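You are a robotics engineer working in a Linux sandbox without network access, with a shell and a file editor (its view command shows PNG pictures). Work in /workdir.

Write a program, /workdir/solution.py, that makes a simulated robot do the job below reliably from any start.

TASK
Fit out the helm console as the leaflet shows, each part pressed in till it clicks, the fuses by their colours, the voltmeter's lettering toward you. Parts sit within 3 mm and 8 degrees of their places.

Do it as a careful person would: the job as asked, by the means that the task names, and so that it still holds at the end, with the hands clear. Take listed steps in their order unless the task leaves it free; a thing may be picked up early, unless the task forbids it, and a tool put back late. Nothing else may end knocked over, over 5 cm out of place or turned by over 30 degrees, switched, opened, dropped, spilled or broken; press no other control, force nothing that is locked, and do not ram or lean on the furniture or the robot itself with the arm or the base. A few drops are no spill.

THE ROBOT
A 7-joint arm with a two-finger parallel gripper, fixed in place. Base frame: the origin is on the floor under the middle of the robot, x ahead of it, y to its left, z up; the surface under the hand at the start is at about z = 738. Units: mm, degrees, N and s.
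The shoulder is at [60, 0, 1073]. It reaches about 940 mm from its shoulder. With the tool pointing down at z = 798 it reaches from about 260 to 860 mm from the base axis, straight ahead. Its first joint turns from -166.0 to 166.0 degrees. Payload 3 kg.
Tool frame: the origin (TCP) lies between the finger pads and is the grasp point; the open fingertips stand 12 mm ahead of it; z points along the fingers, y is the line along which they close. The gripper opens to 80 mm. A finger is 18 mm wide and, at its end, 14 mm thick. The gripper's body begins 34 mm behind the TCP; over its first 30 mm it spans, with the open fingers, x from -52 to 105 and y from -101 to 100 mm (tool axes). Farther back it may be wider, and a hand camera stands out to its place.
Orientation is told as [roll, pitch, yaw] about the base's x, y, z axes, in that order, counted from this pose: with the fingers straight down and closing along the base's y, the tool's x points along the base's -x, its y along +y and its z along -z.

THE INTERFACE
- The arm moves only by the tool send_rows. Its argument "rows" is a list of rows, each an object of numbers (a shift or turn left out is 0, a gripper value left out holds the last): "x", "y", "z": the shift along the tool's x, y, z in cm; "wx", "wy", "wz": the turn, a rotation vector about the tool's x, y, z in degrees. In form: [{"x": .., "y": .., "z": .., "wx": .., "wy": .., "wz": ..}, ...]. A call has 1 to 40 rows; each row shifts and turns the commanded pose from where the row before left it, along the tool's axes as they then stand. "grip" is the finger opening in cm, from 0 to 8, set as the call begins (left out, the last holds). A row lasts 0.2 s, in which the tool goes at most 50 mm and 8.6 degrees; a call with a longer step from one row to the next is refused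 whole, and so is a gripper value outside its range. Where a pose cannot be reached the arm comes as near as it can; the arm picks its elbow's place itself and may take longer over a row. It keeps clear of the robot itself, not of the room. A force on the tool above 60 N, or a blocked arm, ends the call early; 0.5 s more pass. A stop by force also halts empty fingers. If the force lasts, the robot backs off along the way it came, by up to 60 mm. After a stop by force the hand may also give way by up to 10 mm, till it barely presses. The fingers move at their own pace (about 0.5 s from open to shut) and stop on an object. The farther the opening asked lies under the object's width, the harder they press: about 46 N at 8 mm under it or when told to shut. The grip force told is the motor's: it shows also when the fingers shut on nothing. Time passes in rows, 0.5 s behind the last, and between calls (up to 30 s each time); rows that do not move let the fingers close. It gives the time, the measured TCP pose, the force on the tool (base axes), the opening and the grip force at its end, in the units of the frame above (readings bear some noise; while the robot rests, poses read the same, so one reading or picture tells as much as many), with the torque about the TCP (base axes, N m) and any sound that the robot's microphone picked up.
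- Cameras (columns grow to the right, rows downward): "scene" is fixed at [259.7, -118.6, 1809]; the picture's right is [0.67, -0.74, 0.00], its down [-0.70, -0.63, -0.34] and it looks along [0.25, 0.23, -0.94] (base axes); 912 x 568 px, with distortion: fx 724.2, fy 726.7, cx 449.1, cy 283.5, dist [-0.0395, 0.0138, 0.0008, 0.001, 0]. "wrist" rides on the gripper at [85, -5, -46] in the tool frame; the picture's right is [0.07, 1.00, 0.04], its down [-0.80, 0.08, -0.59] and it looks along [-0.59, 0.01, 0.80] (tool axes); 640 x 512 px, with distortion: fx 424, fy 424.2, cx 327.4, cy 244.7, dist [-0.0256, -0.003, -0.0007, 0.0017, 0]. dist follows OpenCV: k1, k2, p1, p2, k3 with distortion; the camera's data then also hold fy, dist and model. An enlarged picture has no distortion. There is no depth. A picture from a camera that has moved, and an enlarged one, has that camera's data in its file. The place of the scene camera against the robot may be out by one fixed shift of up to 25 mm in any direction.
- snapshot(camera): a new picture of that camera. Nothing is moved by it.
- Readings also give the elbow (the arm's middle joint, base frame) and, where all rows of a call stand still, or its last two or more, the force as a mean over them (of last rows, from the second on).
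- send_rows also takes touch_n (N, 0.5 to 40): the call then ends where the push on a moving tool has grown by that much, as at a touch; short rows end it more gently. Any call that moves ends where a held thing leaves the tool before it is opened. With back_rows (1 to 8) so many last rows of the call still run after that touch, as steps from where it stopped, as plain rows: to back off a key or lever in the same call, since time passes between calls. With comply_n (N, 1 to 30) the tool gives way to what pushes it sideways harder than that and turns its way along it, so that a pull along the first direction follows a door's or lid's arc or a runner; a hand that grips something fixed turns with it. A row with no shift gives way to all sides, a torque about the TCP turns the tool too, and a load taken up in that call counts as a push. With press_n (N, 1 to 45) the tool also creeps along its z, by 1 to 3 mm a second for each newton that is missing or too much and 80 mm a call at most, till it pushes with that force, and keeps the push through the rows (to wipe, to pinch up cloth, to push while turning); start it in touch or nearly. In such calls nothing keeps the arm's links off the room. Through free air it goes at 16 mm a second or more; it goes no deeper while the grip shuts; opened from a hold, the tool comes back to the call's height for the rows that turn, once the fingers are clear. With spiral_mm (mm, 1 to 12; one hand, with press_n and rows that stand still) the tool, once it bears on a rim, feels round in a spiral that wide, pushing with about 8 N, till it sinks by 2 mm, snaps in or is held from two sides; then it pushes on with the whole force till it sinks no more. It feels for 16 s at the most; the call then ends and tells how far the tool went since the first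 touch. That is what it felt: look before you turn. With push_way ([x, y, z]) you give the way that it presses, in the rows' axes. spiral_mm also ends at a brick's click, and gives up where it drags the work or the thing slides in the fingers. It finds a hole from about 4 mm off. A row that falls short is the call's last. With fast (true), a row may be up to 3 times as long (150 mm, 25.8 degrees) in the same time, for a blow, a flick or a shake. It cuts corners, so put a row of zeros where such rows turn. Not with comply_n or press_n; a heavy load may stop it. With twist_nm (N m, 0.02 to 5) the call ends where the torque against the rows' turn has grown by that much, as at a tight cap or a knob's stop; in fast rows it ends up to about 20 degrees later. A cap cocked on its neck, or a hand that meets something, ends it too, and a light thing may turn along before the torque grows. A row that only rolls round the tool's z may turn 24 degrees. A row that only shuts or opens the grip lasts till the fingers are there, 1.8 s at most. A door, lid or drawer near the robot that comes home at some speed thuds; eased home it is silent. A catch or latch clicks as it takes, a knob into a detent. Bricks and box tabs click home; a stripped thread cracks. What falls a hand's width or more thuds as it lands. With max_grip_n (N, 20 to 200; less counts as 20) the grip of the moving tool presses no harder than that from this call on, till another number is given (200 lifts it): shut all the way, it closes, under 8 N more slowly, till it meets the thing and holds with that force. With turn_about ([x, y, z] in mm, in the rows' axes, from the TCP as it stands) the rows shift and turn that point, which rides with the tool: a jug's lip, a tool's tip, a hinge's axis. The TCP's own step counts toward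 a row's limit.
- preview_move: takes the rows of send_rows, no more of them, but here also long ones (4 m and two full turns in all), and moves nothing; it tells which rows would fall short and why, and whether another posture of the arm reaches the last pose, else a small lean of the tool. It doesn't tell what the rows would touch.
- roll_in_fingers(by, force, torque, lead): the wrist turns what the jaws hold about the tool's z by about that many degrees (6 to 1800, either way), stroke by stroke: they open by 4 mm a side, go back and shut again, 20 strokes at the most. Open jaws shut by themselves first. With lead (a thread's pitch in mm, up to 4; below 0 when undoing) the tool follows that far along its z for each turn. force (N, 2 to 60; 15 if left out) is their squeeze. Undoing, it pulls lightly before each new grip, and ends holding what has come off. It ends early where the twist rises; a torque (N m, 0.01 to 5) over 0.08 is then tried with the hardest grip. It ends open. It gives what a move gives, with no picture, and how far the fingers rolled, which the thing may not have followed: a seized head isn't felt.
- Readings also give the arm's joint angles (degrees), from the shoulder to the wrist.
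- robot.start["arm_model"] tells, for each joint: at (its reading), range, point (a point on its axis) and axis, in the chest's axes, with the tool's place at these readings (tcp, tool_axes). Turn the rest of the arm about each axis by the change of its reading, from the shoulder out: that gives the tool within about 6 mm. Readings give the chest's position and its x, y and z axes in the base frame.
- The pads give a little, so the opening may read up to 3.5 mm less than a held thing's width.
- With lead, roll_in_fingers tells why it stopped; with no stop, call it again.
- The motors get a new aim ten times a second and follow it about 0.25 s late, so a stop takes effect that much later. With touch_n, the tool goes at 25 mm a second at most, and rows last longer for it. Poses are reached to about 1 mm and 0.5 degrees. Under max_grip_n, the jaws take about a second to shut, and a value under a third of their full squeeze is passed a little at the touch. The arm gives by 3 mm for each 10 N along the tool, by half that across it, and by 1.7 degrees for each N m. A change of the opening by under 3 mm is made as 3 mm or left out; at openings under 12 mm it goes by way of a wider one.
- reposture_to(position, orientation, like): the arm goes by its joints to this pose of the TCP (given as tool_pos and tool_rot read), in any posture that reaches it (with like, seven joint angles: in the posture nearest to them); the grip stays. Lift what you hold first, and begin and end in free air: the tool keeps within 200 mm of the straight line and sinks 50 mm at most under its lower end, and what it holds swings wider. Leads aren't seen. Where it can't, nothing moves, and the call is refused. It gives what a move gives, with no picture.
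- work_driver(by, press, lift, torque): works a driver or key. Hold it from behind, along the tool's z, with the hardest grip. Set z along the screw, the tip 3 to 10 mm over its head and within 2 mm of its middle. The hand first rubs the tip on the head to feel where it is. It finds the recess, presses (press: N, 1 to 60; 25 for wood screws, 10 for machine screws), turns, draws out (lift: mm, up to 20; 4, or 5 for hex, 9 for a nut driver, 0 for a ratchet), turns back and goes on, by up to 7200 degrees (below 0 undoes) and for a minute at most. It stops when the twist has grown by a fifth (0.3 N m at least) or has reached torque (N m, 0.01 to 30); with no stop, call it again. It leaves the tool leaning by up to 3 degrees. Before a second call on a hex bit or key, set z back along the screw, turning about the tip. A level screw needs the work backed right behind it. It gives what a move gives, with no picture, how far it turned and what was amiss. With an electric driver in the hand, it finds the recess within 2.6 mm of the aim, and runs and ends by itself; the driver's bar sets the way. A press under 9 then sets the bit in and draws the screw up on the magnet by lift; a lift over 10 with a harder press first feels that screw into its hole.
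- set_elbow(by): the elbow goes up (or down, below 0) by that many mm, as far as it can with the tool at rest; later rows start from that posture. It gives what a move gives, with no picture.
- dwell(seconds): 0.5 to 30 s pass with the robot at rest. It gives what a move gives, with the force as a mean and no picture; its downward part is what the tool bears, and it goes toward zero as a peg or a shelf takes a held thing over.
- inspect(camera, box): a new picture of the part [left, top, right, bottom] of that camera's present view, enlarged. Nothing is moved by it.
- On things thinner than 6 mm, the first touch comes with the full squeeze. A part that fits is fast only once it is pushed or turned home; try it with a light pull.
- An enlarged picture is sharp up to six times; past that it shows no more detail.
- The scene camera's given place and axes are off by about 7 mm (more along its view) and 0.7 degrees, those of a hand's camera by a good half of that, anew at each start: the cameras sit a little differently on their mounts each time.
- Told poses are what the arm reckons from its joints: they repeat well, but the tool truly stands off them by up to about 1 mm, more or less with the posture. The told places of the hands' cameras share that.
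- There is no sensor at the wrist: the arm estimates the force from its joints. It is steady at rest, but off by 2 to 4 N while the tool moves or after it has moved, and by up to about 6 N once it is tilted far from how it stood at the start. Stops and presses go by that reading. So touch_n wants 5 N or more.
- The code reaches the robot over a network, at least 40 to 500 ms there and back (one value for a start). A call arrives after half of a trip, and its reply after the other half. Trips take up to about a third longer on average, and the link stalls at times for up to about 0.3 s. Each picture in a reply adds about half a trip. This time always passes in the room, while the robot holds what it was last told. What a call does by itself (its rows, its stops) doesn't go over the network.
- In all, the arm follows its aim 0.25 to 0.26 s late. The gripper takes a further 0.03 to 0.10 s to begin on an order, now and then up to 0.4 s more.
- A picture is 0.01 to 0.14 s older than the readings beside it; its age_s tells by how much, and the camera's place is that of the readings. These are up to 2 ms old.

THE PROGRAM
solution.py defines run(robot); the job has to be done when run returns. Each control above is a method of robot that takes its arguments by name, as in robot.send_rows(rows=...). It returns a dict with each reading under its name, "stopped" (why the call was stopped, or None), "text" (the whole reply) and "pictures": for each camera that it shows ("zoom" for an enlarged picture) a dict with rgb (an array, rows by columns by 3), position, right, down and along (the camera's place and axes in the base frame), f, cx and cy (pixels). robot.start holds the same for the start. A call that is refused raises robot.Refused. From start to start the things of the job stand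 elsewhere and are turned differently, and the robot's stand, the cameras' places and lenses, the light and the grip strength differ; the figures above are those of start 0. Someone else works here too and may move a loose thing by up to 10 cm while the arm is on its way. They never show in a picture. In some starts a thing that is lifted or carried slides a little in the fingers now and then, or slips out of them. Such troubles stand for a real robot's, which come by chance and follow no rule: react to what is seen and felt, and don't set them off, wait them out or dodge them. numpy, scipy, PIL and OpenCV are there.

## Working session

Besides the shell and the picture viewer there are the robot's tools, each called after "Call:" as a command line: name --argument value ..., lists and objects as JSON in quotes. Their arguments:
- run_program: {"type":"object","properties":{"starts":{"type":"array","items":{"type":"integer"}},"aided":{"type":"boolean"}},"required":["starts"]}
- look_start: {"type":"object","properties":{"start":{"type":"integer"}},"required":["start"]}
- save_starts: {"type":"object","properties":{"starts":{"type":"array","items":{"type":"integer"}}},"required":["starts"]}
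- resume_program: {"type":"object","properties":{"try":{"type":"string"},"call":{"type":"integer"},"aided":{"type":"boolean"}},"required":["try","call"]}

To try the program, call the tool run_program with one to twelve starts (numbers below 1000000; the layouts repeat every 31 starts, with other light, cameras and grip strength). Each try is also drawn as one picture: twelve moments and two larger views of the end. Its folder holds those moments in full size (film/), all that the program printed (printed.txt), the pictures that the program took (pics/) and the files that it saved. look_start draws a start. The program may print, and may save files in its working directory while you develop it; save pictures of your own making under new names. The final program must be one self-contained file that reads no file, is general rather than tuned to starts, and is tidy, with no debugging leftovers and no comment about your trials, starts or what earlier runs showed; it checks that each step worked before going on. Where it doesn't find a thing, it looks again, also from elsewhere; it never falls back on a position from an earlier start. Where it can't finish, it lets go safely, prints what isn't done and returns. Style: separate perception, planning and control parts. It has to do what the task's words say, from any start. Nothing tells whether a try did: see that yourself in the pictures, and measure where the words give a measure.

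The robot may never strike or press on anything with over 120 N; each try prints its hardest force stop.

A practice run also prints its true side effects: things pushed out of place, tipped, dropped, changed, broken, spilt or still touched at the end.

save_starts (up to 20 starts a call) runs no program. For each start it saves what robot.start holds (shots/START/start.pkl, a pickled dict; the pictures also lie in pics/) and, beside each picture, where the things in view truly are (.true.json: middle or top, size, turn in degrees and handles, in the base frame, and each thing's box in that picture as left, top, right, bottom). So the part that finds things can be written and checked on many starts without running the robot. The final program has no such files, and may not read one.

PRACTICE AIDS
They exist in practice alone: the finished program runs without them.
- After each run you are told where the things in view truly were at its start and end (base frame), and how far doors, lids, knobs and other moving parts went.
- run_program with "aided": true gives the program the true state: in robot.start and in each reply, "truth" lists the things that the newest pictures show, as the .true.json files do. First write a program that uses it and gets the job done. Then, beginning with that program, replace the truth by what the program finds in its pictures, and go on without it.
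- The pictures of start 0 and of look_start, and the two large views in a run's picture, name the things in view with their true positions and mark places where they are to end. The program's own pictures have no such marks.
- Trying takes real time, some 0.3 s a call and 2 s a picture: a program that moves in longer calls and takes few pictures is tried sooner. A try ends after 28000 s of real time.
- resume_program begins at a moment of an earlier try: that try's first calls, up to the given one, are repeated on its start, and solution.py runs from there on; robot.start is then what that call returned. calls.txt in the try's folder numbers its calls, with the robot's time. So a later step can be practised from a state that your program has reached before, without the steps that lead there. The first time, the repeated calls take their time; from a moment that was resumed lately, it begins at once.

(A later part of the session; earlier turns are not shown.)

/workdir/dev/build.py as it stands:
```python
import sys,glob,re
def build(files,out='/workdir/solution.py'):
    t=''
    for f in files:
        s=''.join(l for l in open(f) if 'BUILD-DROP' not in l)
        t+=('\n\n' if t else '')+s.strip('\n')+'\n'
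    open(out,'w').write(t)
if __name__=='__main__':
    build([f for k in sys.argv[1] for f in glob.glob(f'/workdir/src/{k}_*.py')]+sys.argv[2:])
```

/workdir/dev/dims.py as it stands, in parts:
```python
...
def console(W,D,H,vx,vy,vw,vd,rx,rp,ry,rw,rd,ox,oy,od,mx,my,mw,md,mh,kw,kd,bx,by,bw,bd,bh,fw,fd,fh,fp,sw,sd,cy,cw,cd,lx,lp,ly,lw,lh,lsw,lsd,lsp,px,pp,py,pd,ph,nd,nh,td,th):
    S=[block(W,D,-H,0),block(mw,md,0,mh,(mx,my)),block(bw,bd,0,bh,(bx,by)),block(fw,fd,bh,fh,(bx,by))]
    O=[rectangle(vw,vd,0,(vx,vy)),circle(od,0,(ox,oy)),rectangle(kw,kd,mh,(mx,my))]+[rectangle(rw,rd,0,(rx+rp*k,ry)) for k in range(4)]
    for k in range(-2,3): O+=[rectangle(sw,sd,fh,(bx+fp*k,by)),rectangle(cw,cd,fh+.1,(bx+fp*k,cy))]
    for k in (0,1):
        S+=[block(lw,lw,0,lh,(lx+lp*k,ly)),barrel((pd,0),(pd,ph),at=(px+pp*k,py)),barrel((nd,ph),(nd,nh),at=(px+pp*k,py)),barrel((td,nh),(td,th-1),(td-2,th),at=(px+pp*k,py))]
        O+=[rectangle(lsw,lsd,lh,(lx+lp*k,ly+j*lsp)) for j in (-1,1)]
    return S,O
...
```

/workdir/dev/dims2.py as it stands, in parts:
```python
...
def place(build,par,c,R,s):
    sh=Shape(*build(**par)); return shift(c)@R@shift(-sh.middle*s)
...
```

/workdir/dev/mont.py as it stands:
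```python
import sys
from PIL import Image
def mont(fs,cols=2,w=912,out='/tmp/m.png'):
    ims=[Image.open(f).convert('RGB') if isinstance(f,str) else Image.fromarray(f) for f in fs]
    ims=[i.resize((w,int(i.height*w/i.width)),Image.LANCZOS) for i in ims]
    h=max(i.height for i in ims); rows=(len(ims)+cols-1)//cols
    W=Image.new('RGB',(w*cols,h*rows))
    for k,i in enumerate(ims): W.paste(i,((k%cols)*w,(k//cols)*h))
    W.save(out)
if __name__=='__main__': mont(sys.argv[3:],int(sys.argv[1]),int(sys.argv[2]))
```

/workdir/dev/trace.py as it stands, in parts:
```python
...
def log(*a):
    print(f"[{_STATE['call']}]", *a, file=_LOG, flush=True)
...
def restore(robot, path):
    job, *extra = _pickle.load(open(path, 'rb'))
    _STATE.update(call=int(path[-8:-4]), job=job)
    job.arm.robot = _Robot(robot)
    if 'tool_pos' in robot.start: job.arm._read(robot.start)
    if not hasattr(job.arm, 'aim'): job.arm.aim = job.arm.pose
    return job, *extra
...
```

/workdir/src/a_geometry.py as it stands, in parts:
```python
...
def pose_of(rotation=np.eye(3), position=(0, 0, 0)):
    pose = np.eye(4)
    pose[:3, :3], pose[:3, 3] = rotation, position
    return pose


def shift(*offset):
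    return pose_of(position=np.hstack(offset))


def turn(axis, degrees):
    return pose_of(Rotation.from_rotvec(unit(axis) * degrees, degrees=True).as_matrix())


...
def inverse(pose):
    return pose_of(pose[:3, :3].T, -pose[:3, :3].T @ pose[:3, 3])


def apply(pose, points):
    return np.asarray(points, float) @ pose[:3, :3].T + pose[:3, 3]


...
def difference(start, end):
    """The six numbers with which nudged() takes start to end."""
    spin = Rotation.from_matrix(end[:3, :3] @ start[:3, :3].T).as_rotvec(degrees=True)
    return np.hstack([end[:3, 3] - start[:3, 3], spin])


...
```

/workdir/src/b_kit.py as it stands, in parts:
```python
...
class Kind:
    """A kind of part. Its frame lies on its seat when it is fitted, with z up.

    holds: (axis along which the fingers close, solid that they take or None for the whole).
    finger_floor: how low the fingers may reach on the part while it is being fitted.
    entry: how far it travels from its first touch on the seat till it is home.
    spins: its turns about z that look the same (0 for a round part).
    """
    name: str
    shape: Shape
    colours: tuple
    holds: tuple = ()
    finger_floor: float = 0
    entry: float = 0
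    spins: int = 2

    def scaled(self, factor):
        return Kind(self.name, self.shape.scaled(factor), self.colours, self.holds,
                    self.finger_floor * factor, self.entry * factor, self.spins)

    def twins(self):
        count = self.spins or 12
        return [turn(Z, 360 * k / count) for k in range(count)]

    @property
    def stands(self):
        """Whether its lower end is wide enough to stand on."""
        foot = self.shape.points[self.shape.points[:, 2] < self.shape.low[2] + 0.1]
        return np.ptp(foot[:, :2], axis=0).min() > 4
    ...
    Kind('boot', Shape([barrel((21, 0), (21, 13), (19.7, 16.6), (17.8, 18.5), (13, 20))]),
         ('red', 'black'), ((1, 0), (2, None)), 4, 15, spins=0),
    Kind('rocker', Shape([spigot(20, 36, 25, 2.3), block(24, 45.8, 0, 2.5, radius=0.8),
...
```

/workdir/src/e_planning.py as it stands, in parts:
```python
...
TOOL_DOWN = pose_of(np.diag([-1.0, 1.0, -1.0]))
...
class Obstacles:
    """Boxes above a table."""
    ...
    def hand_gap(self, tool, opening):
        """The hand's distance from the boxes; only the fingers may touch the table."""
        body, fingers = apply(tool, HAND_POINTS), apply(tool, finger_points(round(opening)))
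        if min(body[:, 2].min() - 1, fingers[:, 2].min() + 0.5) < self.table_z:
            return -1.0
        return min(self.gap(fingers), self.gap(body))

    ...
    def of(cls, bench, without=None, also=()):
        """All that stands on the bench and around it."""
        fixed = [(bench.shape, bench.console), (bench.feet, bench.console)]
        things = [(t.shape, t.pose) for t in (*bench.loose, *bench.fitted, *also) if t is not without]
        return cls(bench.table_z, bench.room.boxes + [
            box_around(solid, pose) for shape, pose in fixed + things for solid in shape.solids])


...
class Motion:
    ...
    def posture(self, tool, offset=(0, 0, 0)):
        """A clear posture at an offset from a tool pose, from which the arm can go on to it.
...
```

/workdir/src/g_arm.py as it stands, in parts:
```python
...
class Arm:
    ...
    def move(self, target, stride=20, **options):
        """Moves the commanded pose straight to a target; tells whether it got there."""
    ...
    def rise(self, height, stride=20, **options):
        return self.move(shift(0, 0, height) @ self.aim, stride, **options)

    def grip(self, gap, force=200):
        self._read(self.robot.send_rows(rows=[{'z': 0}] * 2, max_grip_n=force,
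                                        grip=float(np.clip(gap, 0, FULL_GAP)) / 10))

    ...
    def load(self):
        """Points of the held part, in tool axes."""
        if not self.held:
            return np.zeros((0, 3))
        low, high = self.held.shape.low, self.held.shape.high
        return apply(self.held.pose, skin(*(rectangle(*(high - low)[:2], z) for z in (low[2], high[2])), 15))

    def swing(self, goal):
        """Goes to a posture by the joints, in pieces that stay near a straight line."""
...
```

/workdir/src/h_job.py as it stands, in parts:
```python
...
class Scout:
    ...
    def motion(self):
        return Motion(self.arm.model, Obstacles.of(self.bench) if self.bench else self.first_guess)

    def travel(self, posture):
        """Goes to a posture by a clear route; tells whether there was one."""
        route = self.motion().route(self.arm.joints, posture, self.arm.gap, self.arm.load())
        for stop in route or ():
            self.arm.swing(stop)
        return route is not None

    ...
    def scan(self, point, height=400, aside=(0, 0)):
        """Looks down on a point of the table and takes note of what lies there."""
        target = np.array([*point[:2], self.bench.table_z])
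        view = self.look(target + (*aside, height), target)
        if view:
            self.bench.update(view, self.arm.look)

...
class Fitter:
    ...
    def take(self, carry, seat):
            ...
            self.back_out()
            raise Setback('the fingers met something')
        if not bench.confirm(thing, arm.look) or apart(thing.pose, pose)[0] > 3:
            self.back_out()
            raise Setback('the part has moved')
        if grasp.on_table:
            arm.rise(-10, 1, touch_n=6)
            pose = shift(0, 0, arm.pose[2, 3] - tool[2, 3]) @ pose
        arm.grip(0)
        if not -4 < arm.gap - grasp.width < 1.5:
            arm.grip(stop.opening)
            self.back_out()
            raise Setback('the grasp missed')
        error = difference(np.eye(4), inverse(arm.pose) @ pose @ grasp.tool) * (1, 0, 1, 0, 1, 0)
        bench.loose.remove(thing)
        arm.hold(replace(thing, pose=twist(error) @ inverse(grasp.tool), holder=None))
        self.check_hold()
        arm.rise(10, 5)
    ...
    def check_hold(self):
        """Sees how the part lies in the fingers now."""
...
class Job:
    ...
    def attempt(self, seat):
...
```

```bash
cd /workdir/dev; cat > fd.py <<'EOF'
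import sys,re,glob,numpy as np
num=lambda s:np.array([float(x) for x in s.split()])
for f in sorted(glob.glob(f'/workdir/runs/{sys.argv[1]}*/log.txt')):
  home=None
  for l in open(f):
    if 'PLAN' in l: name=' '.join(l.split()[2:4])
    if 'HOME' in l: home=num(re.search(r'HOME \[(.*?)\]',l)[1]); print('\n',l.split()[0],name,end=': '); first=True
    elif 'END' in l or 'SETBACK' in l: home=None
    elif home is not None and 'send' in l:
        m=re.search(r'\[([^\[]*?)\] F \[(.*?)\]',l); p=num(m[1])-home; F=num(m[2])
        if first or p[2]>30: first=False; continue
        print(('g' if 'grip' in l else 't' if 'touch ' in l else '')+'%.1f/%.0f'%(p[2],F[2])+('(%.1f,%.1f|%.0f)'%(p[0],p[1],np.hypot(*F[:2])) if 'touch ' in l or 'heard' in l else '')+(re.search(r"heard': '(.*?)'",l)[1] if 'heard' in l else ''),end=' ')
print()
EOF
python3 fd.py 017; ./lg 017 470 472; ./lg 017 95 100
```

```text
 [139] red fuse: t5.6/2(0.3,0.2|2) 5.5/6 5.1/10 4.6/13 4.6/14 4.6/1 g4.4/0 
 [152] red fuse: 6.0/1 g6.2/1 g6.2/1 t6.2/1(-0.2,0.0|0) 6.2/6 6.2/12 5.0/13 5.0/18 5.0/22 5.0/27 2.2/27(-0.6,-0.1|2)snap 2.2/3 g3.0/0 
 [220] yellow fuse: t5.5/-0(0.4,-0.2|1) 5.5/3 5.5/6 5.5/8 5.4/11 5.4/13 5.4/-0 g5.4/-1 
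 [234] yellow fuse: 5.7/2 g6.2/1 g6.2/1 t6.2/2(0.2,0.3|1) 6.2/5 6.2/9 6.2/14 6.2/17 4.4/18 1.1/17(-0.5,0.3|2)snap 1.1/3 g0.6/2 
 [296] red fuse: t7.0/2(0.3,0.2|1) 7.0/6 7.0/9 6.9/11 6.5/12 6.5/15 6.4/17 4.7/15 4.3/22 2.8/22(-0.6,0.1|2)snap 1.8/-3 g1.8/1 
 [328] clear cover: t2.9/2(0.2,0.0|1) 2.7/8 2.5/12 1.7/17(-0.2,-0.2|1)snap 1.7/3 g1.6/1 
 [356] black relay: t7.7/-0(-0.2,0.2|3) 7.7/3 7.6/9 6.1/8 4.9/13 4.0/16 2.4/16 0.4/17(-0.5,0.1|2)snap 0.3/1 g0.2/-0 
 [389] black relay: t6.5/-1(-0.3,0.0|3) 6.5/2 6.4/5 6.0/7 5.9/10 5.4/11 5.0/14 4.2/17 3.0/17 2.3/21 0.3/19(-0.2,-0.5|2)snap -0.1/-5 g0.0/-1 
 [421] red switch: t8.8/2(0.4,-0.3|2) 6.1/1 2.5/1 1.5/10 1.3/17 0.4/22(-0.5,-0.2|3)snap 0.4/5 g0.4/1 
 [448] black voltmeter: t2.0/2(-0.1,0.4|2) 1.9/5 1.9/10 1.8/14 1.8/18 1.8/23 1.7/27 1.7/32 0.6/38(-0.2,0.0|4)snap 0.6/4 g0.6/1 
 [565] black rocker: t2.5/3(0.1,0.2|3) 2.3/8 2.2/15 1.4/17(0.3,0.1|2)snap 1.4/3 g1.4/3 
 [590] black rocker: t5.6/-1(-0.1,0.1|2) 4.7/0 2.5/2 1.2/6 1.1/13 1.0/21 -0.1/22(-0.2,-0.2|5)snap 0.0/-1 g0.0/-0 
 [638] black rocker: t1.7/-2(1.2,0.2|4)snap g1.7/0 
 [659] red rocker: t2.3/1(0.1,0.2|3) 2.1/6 1.0/10(-0.1,0.8|3)snap 1.0/4 g1.0/-1 
 [685] black outlet: t1.4/4(-0.6,0.3|2) 1.4/6 1.3/8 0.3/7(-0.6,0.0|1)snap 0.3/2 g0.3/0 
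[470] CONFIRM boot True [0.5 0.1 0. -0. -0. 0.3]
[471] send {'grip': 0.0} [534.5 392.2 748.6] F [-1.5 -0.2 1.2] gap 12.4 
[472] send {'grip': 3.24} [534.5 392.2 748.7] F [-1.5 -0.2 1.2] gap 32.3 
[95] send [274.9 591.7 755.8] F [-1.5 0.1 -1.4] gap 17.4 
[96] send [246.3 592.1 805.8] F [-1.2 -1. -1.] gap 17.4 
[96] END take None
[96] BEGIN insert
[97] repo [513.2 212.6 821.6] F [1.9 -8.3 0.] gap 0.0 the held thing left the tool 
[97] SETBACK the arm stopped on its way: the held thing left the tool; the commanded pose is now the measured one
[98] send {'grip': 6.0} [509.2 220.7 821.1] F [-0.9 -0.4 -1.2] gap 59.8 
[99] repo [272.2 637.8 1045.7] F [-0.7 -0.9 -1.] gap 59.8 
[100] PLAN red fuse [281.9 -194.4 -36.6] up [-1. 0. 0.] (False, 'w', 18, 'lean', 10, 10, 'cost', ([0.3, 0.2, 0.]), 'proud', 0.0) 2.6 s
[100] BEGIN take
```

View /workdir/runs/017_start3/film.png

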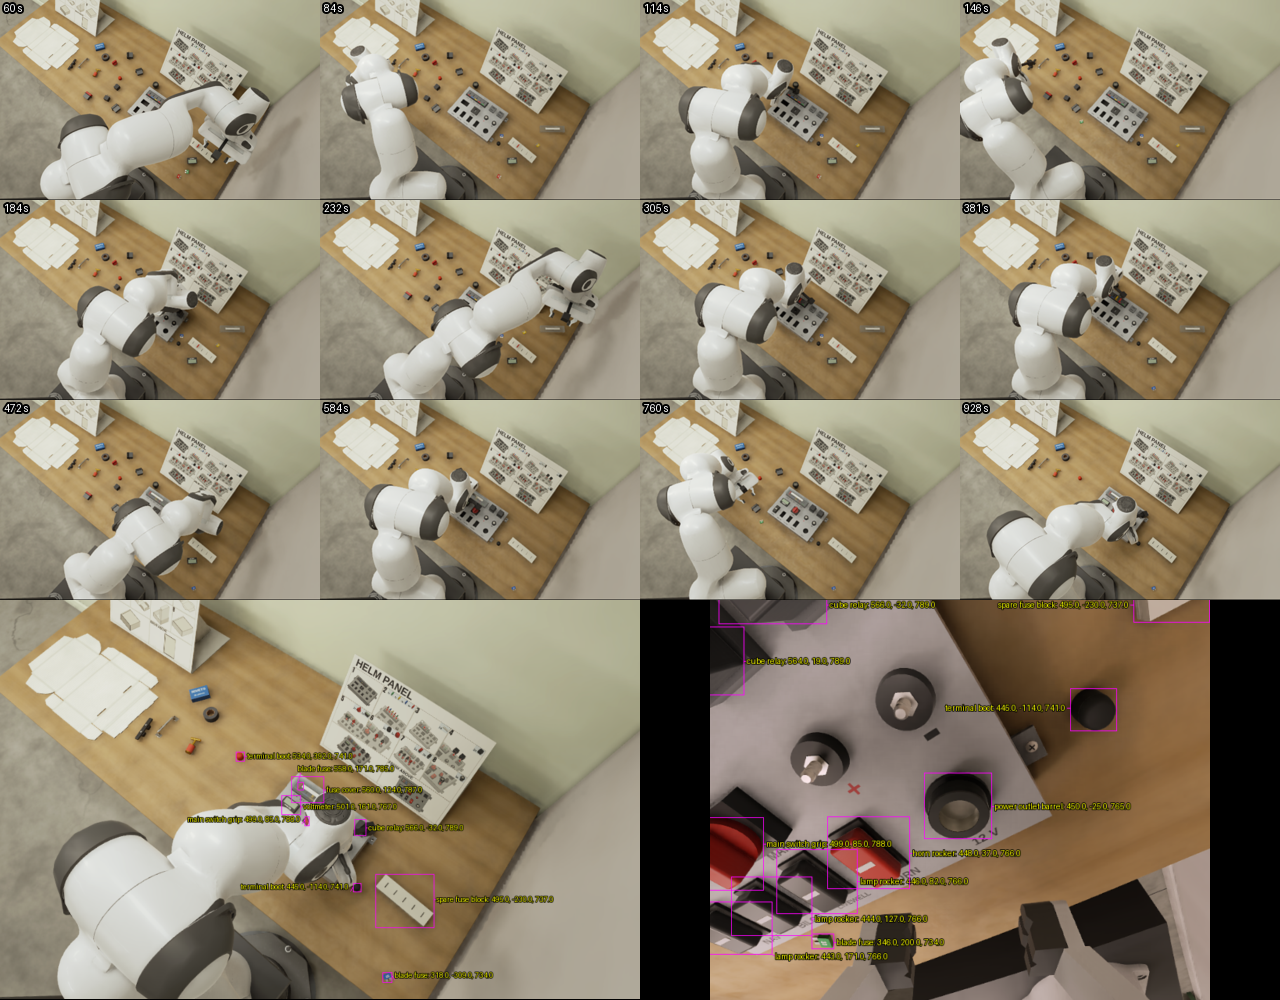

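```bash
cd /workdir; grep -n "^9[4-8] " runs/017_start3/calls.txt; cat > /tmp/exp.py <<'EOF'
def run(robot):
    job, carry, seat = restore(robot, '/workdir/runs/017_start3/ck0096.pkl')
    arm = job.arm
    job.fitter.check_hold()
    route = job.scout.motion().route(arm.joints, carry.place.posture, arm.gap, arm.load())
    log(arm.joints, route)
    for q in np.linspace(arm.joints, route[0], 6)[1:]:
        arm.swing(q)
        job.fitter.check_hold()
EOF
python3 dev/build.py abcdefgh dev/trace.py /tmp/exp.py
```

```text
94:94 107.6 s inspect
95:95 108.7 s send_rows
96:96 110.0 s send_rows
97:97 113.1 s reposture_to
98:98 114.5 s send_rows
```

Call:
resume_program --try "017_start3" --call 96

```text
start 3: the program ran to its end; ended at 118 s after 11 calls; force stops 0; side effects: hp fuse4 is still touched; picture: runs/018_start3/film.png
truly, at the start (base frame, mm): lamp rocker middle [689.0, 454.0, 743.0], turned -47.0 degrees; lamp rocker middle [381.0, 273.0, 743.0], turned -98.0 degrees; lamp rocker middle [639.0, 329.0, 743.0], turned -122.0 degrees; horn rocker middle [333.0, 455.0, 743.0], turned -176.0 degrees; voltmeter middle [416.0, -222.0, 746.0], turned 132.0 degrees; power outlet barrel middle [627.0, 191.0, 751.0], turned -150.0 degrees; main switch grip middle [589.0, 489.0, 747.0], turned 82.0 degrees; cube relay middle [479.0, 365.0, 745.0], turned 90.0 degrees; cube relay middle [396.0, 356.0, 745.0], turned 13.0 degrees; terminal boot middle [534.0, 391.0, 741.0], turned 104.0 degrees; terminal boot middle [446.0, -115.0, 741.0], turned 78.0 degrees; blade fuse middle [317.0, -218.0, 734.0], turned -78.0 degrees; blade fuse middle [489.0, -103.0, 734.0], turned -146.0 degrees; blade fuse middle [569.0, -280.0, 734.0], turned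 77.0 degrees; blade fuse middle [496.0, -201.0, 746.0], turned 88.0 degrees; blade fuse middle [361.0, -234.0, 734.0], turned 118.0 degrees
truly, at the end (base frame, mm): lamp rocker middle [689.0, 454.0, 743.0], turned -47.0 degrees; lamp rocker middle [381.0, 273.0, 743.0], turned -98.0 degrees; lamp rocker middle [639.0, 329.0, 743.0], turned -122.0 degrees; horn rocker middle [333.0, 455.0, 743.0], turned -176.0 degrees; voltmeter middle [416.0, -222.0, 746.0], turned 132.0 degrees; power outlet barrel middle [627.0, 191.0, 751.0], turned -150.0 degrees; main switch grip middle [589.0, 489.0, 747.0], turned 82.0 degrees; cube relay middle [479.0, 365.0, 745.0], turned 90.0 degrees; cube relay middle [396.0, 356.0, 745.0], turned 13.0 degrees; terminal boot middle [534.0, 391.0, 741.0], turned 104.0 degrees; terminal boot middle [446.0, -115.0, 741.0], turned 78.0 degrees; blade fuse middle [317.0, -218.0, 734.0], turned -78.0 degrees; blade fuse middle [489.0, -103.0, 734.0], turned -146.0 degrees; blade fuse middle [569.0, -280.0, 734.0], turned 77.0 degrees; blade fuse middle [496.0, -201.0, 746.0], turned 88.0 degrees; blade fuse middle [563.0, 77.0, 845.0], turned -88.0 degrees
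```

```bash
cd /workdir/dev; ./lg 018; python3 mont.py 4 420 ../runs/017_start3/dbg_0094* ../runs/018*/dbg*
```

```text
[97] INHAND [0.5 -0.3 -0.2 0.2 0. -0.] origin [0.2 0.4 0.5] 0.99
[97] [85.7 39.2 -2.9 108.3 -70.2 54.1 -41.1] [([-1.6, 17.9, 0.9, 131.2, 52.2, 46.5, -135.1])]
[98] repo [362.3 480.5 798.1] F [-2.4 -0.6 0.6] gap 17.4 
[99] INHAND [0.1 -0.1 -0.2 -0. 0.1 0.] origin [0. 0.1 0.2] 0.99
[100] repo [432.7 372.8 799.9] F [-0.7 0.5 -0.3] gap 17.4 
[101] INHAND [-0.2 -0.1 0.2 0.1 -0.6 -0.] origin [-0.2 0.2 -0.4] 0.9
[102] repo [482.5 277. 810.8] F [-0.8 0.9 -0.6] gap 17.4 
[103] INHAND [-0.4 0.2 0.1 0. -0.4 -0.1] origin [-0.5 0.3 -0.] 0.93
[104] repo [527.1 180.1 830.8] F [-1.3 3. -0.5] gap 17.4 
[105] INHAND [-0.1 0.1 -0.1 0.1 -0.3 -0.1] origin [-0. 0.1 0.2] 0.9
[106] repo [563.5 65.4 855.7] F [-1.8 1.1 -1.7] gap 17.4 
[107] INHAND [-0. 0. -0.1 -0. -0.7 0.] origin [-0. 0.1 0.3] 0.91
```

View /tmp/m.png

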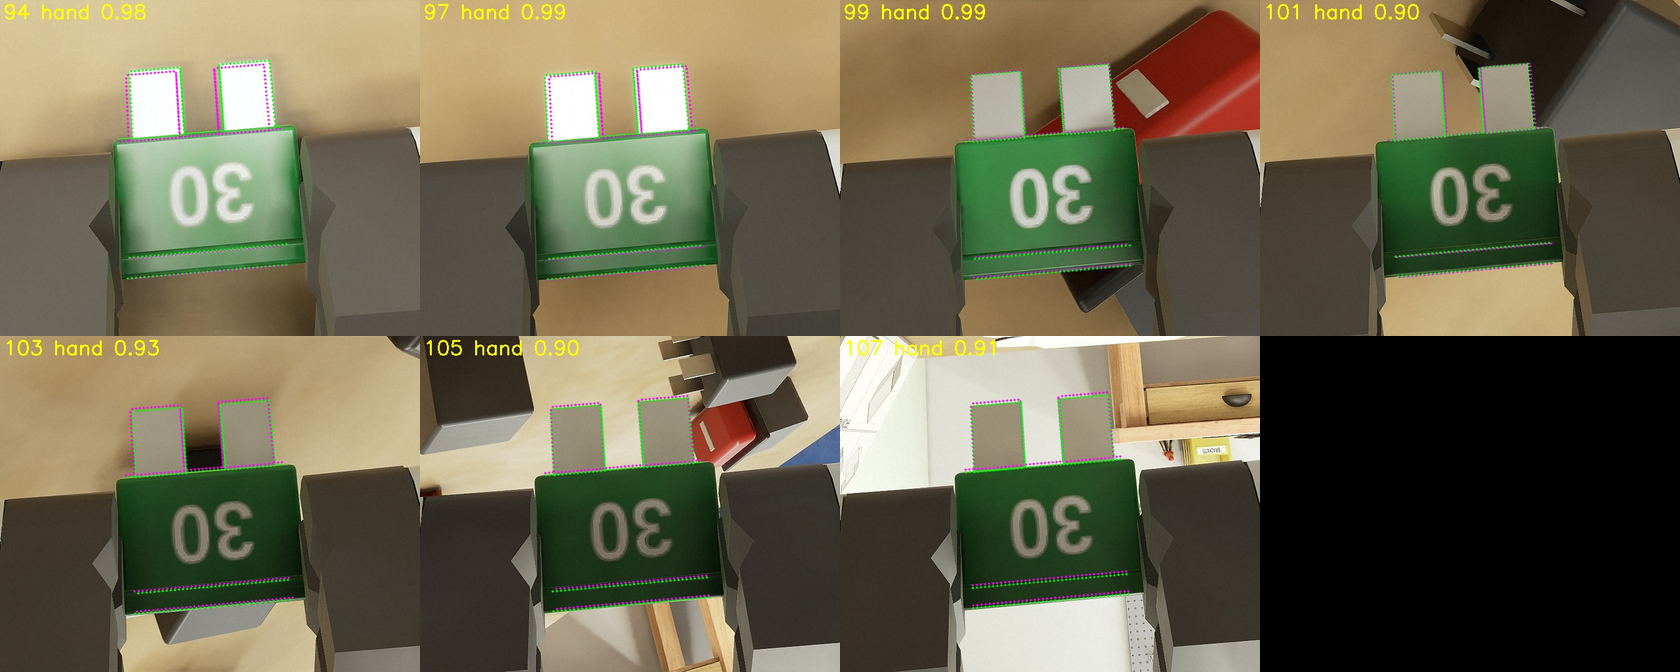

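```bash
cd /workdir; python3 - <<'EOF'
s=open('src/b_kit.py').read()
s=s.replace("""    spins: its turns about z that look the same (0 for a round part).
""","""    spins: its turns about z that look the same (0 for a round part).
    soft: whether it squashes in a hard grip.
""").replace("""    spins: int = 2

    def scaled(self, factor):
        return Kind(self.name, self.shape.scaled(factor), self.colours, self.holds,
                    self.finger_floor * factor, self.entry * factor, self.spins)
""","""    spins: int = 2
    soft: bool = False

    def scaled(self, factor):
        return replace(self, shape=self.shape.scaled(factor), entry=self.entry * factor,
                       finger_floor=self.finger_floor * factor)
""").replace("4, 15, spins=0)","4, 15, spins=0, soft=True)")
open('src/b_kit.py','w').write(s)
s=open('src/h_job.py').read()
s=s.replace("""        arm.grip(0)
        if not -4 < arm.gap - grasp.width < 1.5:""","""        arm.grip(0, 22 if thing.kind.soft else 200)
        if not (-8 if thing.kind.soft else -4) < arm.gap - grasp.width < 1.5:""")
open('src/h_job.py','w').write(s)
EOF
cat > /tmp/exp.py <<'EOF'
def run(robot):
    job, = restore(robot, '/workdir/runs/014_start3/ck0060.pkl')
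    arm, b = job.arm, job.bench
    b.kinds['boot'].soft = True
    for seat in b.steps[4]:
        job.attempt(seat)
    arm.grip(0)
    for name, colour, way, lean in (('fuse', 'blue', (0, 60, 0), 0), ('fuse', 'yellow', (-50, 20, 0), 20), ('cover', 'clear', (-50, 0, 0), 0), ('relay', 'black', (0, -50, 0), 20), ('rocker', 'red', (-50, 0, 0), 0), ('outlet', 'black', (-50, 0, 0), 0), ('voltmeter', 'black', (-50, 0, 0), 20), ('switch grip', 'red', (50, 0, 0), 0)):
        t = next(t for t in b.loose if t.kind and t.kind.name == name and t.colour == colour)
        R = pose_of(b.console[:3, :3]) @ turn(Z, 180 if name == 'fuse' else 90) @ turn(Y, lean) @ TOOL_DOWN
        top = np.array([*apply(t.pose, t.shape.solids[0].mean(0))[:2], apply(t.pose, t.shape.points)[:, 2].max()])
        tool = shift(top) @ R @ shift(-9 * (lean > 0), 0, 0) @ shift(0, 0, -12) @ shift(18 * (lean > 0), 0, 0)
        found = job.scout.motion().posture(tool, 60 * Z)
        if not found or Obstacles.of(b, t).hand_gap(tool, 0) < 2: print('skip', name); continue
        job.scout.travel(found[0])
        arm.move(shift(0, 0, 8) @ tool)
        arm.move(shift(0, 0, -4) @ tool, 1.5, touch_n=6)
        log('TOUCH', name, difference(tool, arm.pose))
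        arm.move(shift(b.console[:3, :3] @ way) @ arm.aim, 4, press_n=8, push_way=(-tool[2, :3]).tolist())
        arm.rise(60, 5)
        old = t.middle
        job.scout.scan(t.middle, 250)
        log('WAS', apply(inverse(b.console), old))
EOF
python3 dev/build.py abcdefgh dev/trace.py /tmp/exp.py
```

```text
(no output)
```

Call:
resume_program --try "014_start3" --call 60

```text
start 3: the program ran to its end; ended at 263 s after 130 calls; force stops 1, the hardest at 60 N; side effects: none; picture: runs/019_start3/film.png
truly, at the start (base frame, mm): lamp rocker middle [689.0, 454.0, 743.0], turned -47.0 degrees; lamp rocker middle [381.0, 273.0, 743.0], turned -98.0 degrees; lamp rocker middle [639.0, 329.0, 743.0], turned -122.0 degrees; horn rocker middle [333.0, 455.0, 743.0], turned -176.0 degrees; voltmeter middle [416.0, -222.0, 746.0], turned 132.0 degrees; power outlet barrel middle [627.0, 191.0, 751.0], turned -150.0 degrees; main switch grip middle [589.0, 489.0, 747.0], turned 82.0 degrees; cube relay middle [479.0, 365.0, 745.0], turned 90.0 degrees; cube relay middle [396.0, 356.0, 745.0], turned 13.0 degrees; terminal boot middle [534.0, 391.0, 741.0], turned 104.0 degrees; terminal boot middle [446.0, -115.0, 741.0], turned 78.0 degrees; blade fuse middle [317.0, -218.0, 734.0], turned -78.0 degrees; blade fuse middle [489.0, -103.0, 734.0], turned -146.0 degrees; blade fuse middle [569.0, -280.0, 734.0], turned 77.0 degrees; blade fuse middle [496.0, -201.0, 746.0], turned 88.0 degrees; blade fuse middle [361.0, -234.0, 734.0], turned 118.0 degrees
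truly, at the end (base frame, mm):
```

```bash
cd /workdir/dev; python3 fd.py 019; ./lg 019 | grep "TOUCH\|press_n\|WAS\|ADD [a-z]\|INHAND\|'grip': 0"
```

```text
 [76] red boot: t14.5/1(-0.5,0.1|1) 14.4/6 9.5/1 4.4/3 3.2/18(-1.2,-0.1|6)snap 3.2/6 g3.1/1 
 [101] black boot: t14.2/0(-0.2,0.1|1) 11.6/1 8.4/1 4.4/1 4.2/13 4.0/20 3.2/26(-0.9,0.2|2)snap 3.2/2 g3.1/1 
[70] send {'grip': 0.0} [535. 392. 748.5] F [0.6 -0.8 2.5] gap 14.5 
[71] INHAND [-0.4 0.1 -0.2 -0. -0.2 -0.] origin [0.5 0.1 0.2] 0.66
[76] INHAND [-0.3 -0. 0.1 0. 0.1 -0.] origin [-0.3 0. -0.1] 0.52
[95] send {'grip': 0.0} [446.5 -113.8 748.6] F [-0.8 1. 1.7] gap 14.5 
[96] INHAND [-0.1 0.2 -0.2 -0. -0.2 0.] origin [-0.1 0.2 0.2] 0.6
[101] INHAND [-0.8 0. -0.4 -0. -0. 0.] origin [-0.8 -0. 0.4] 0.57
[114] send {'grip': 0.0} [508.8 -33.8 860.8] F [-1.5 0.7 -2.2] gap 0.0 
[117] TOUCH fuse [0.2 -0. -3.5 -0. -0.1 0.1]
[118] send {'press_n': 8} [501.4 -100.9 743.7] F [0.4 0.8 0.1] gap 0.0 @ 4: the force on the tool passed its limit at 60 N (the readings are from after the stop) 
[123] ADD blue fuse [229.7 -96.8 -36.6] 1.77 [-1. 0. 0.]
[123] WAS [173.2 -18.4 -36.7]
[126] TOUCH fuse [0.4 -0.4 -1.6 -0. -0.1 0.2]
[127] send {'press_n': 8} [588.5 -236. 750.3] F [-0.9 -4.8 7.1] gap 0.0 
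[132] ADD yellow fuse [303. 75.2 -36.7] 1.81 [-1. 0. 0.]
[132] WAS [352.7 55. -36.6]
[135] TOUCH cover [0.4 0.5 -0.4 -0.1 0.1 0.1]
[136] send {'press_n': 8} [683.6 -244.6 770.7] F [0.7 -3.8 6.8] gap 0.0 
[141] ADD clear cover [324.3 169.7 -25.3] 1.89 [0. 0. 1.]
[141] WAS [370. 168.6 -25.3]
[146] TOUCH relay [-0.4 -0. -0.3 0.3 0. -0.1]
[147] send {'press_n': 8} [337.4 354.3 771.5] F [1.6 -0.2 0.1] gap 0.0 
[152] ADD black relay [-287.4 -136.8 -21.7] 1.72 [0. -0. -1.]
[153] ADD red rocker [-390.7 -155.1 -27.8] 1.62 [1. -0. 0.1]
[153] WAS [-289.3 -95.5 -25.4]
[156] TOUCH rocker [0.1 0.5 -2.6 0.1 -0.4 0.1]
[157] send {'press_n': 8} [322.1 505.4 764.9] F [-1.1 -5.2 8.9] gap 0.0 
[162] ADD red rocker [-439.8 -154.9 -27.8] 1.72 [1. 0. 0.1]
[162] WAS [-390.7 -155.1 -27.8]
[165] TOUCH outlet [0.3 -0.5 -0.5 0.1 0.2 0.1]
[166] send {'press_n': 8} [627.4 240.1 782.7] F [0.3 -5.3 9.4] gap 0.0 
[171] ADD black outlet [-164.6 131. -19.5] 1.78 [0. -0. 1.]
[171] WAS [-115.6 129.2 -19.5]
[174] TOUCH voltmeter [0.6 -0.2 -1. 0.1 -0.1 0.3]
[175] send {'press_n': 8} [412.1 -173.2 774.] F [-1.4 -4.6 8.3] gap 0.0 
[180] ADD black voltmeter [241.6 -95.4 -24.5] 1.67 [0. 0. 1.]
[180] WAS [289.4 -95.9 -24.5]
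[184] TOUCH switch grip [0.9 0.5 -0.6 -0. 0. -0.3]
[185] send {'press_n': 8} [591.5 440.4 764.3] F [-0.2 1.8 1.] gap 0.0 
[190] ADD red switch grip [-379.9 97.1 -26.5] 1.56 [0.8 -0. -0.6]
[190] WAS [-414.8 101.9 -23.4]
```

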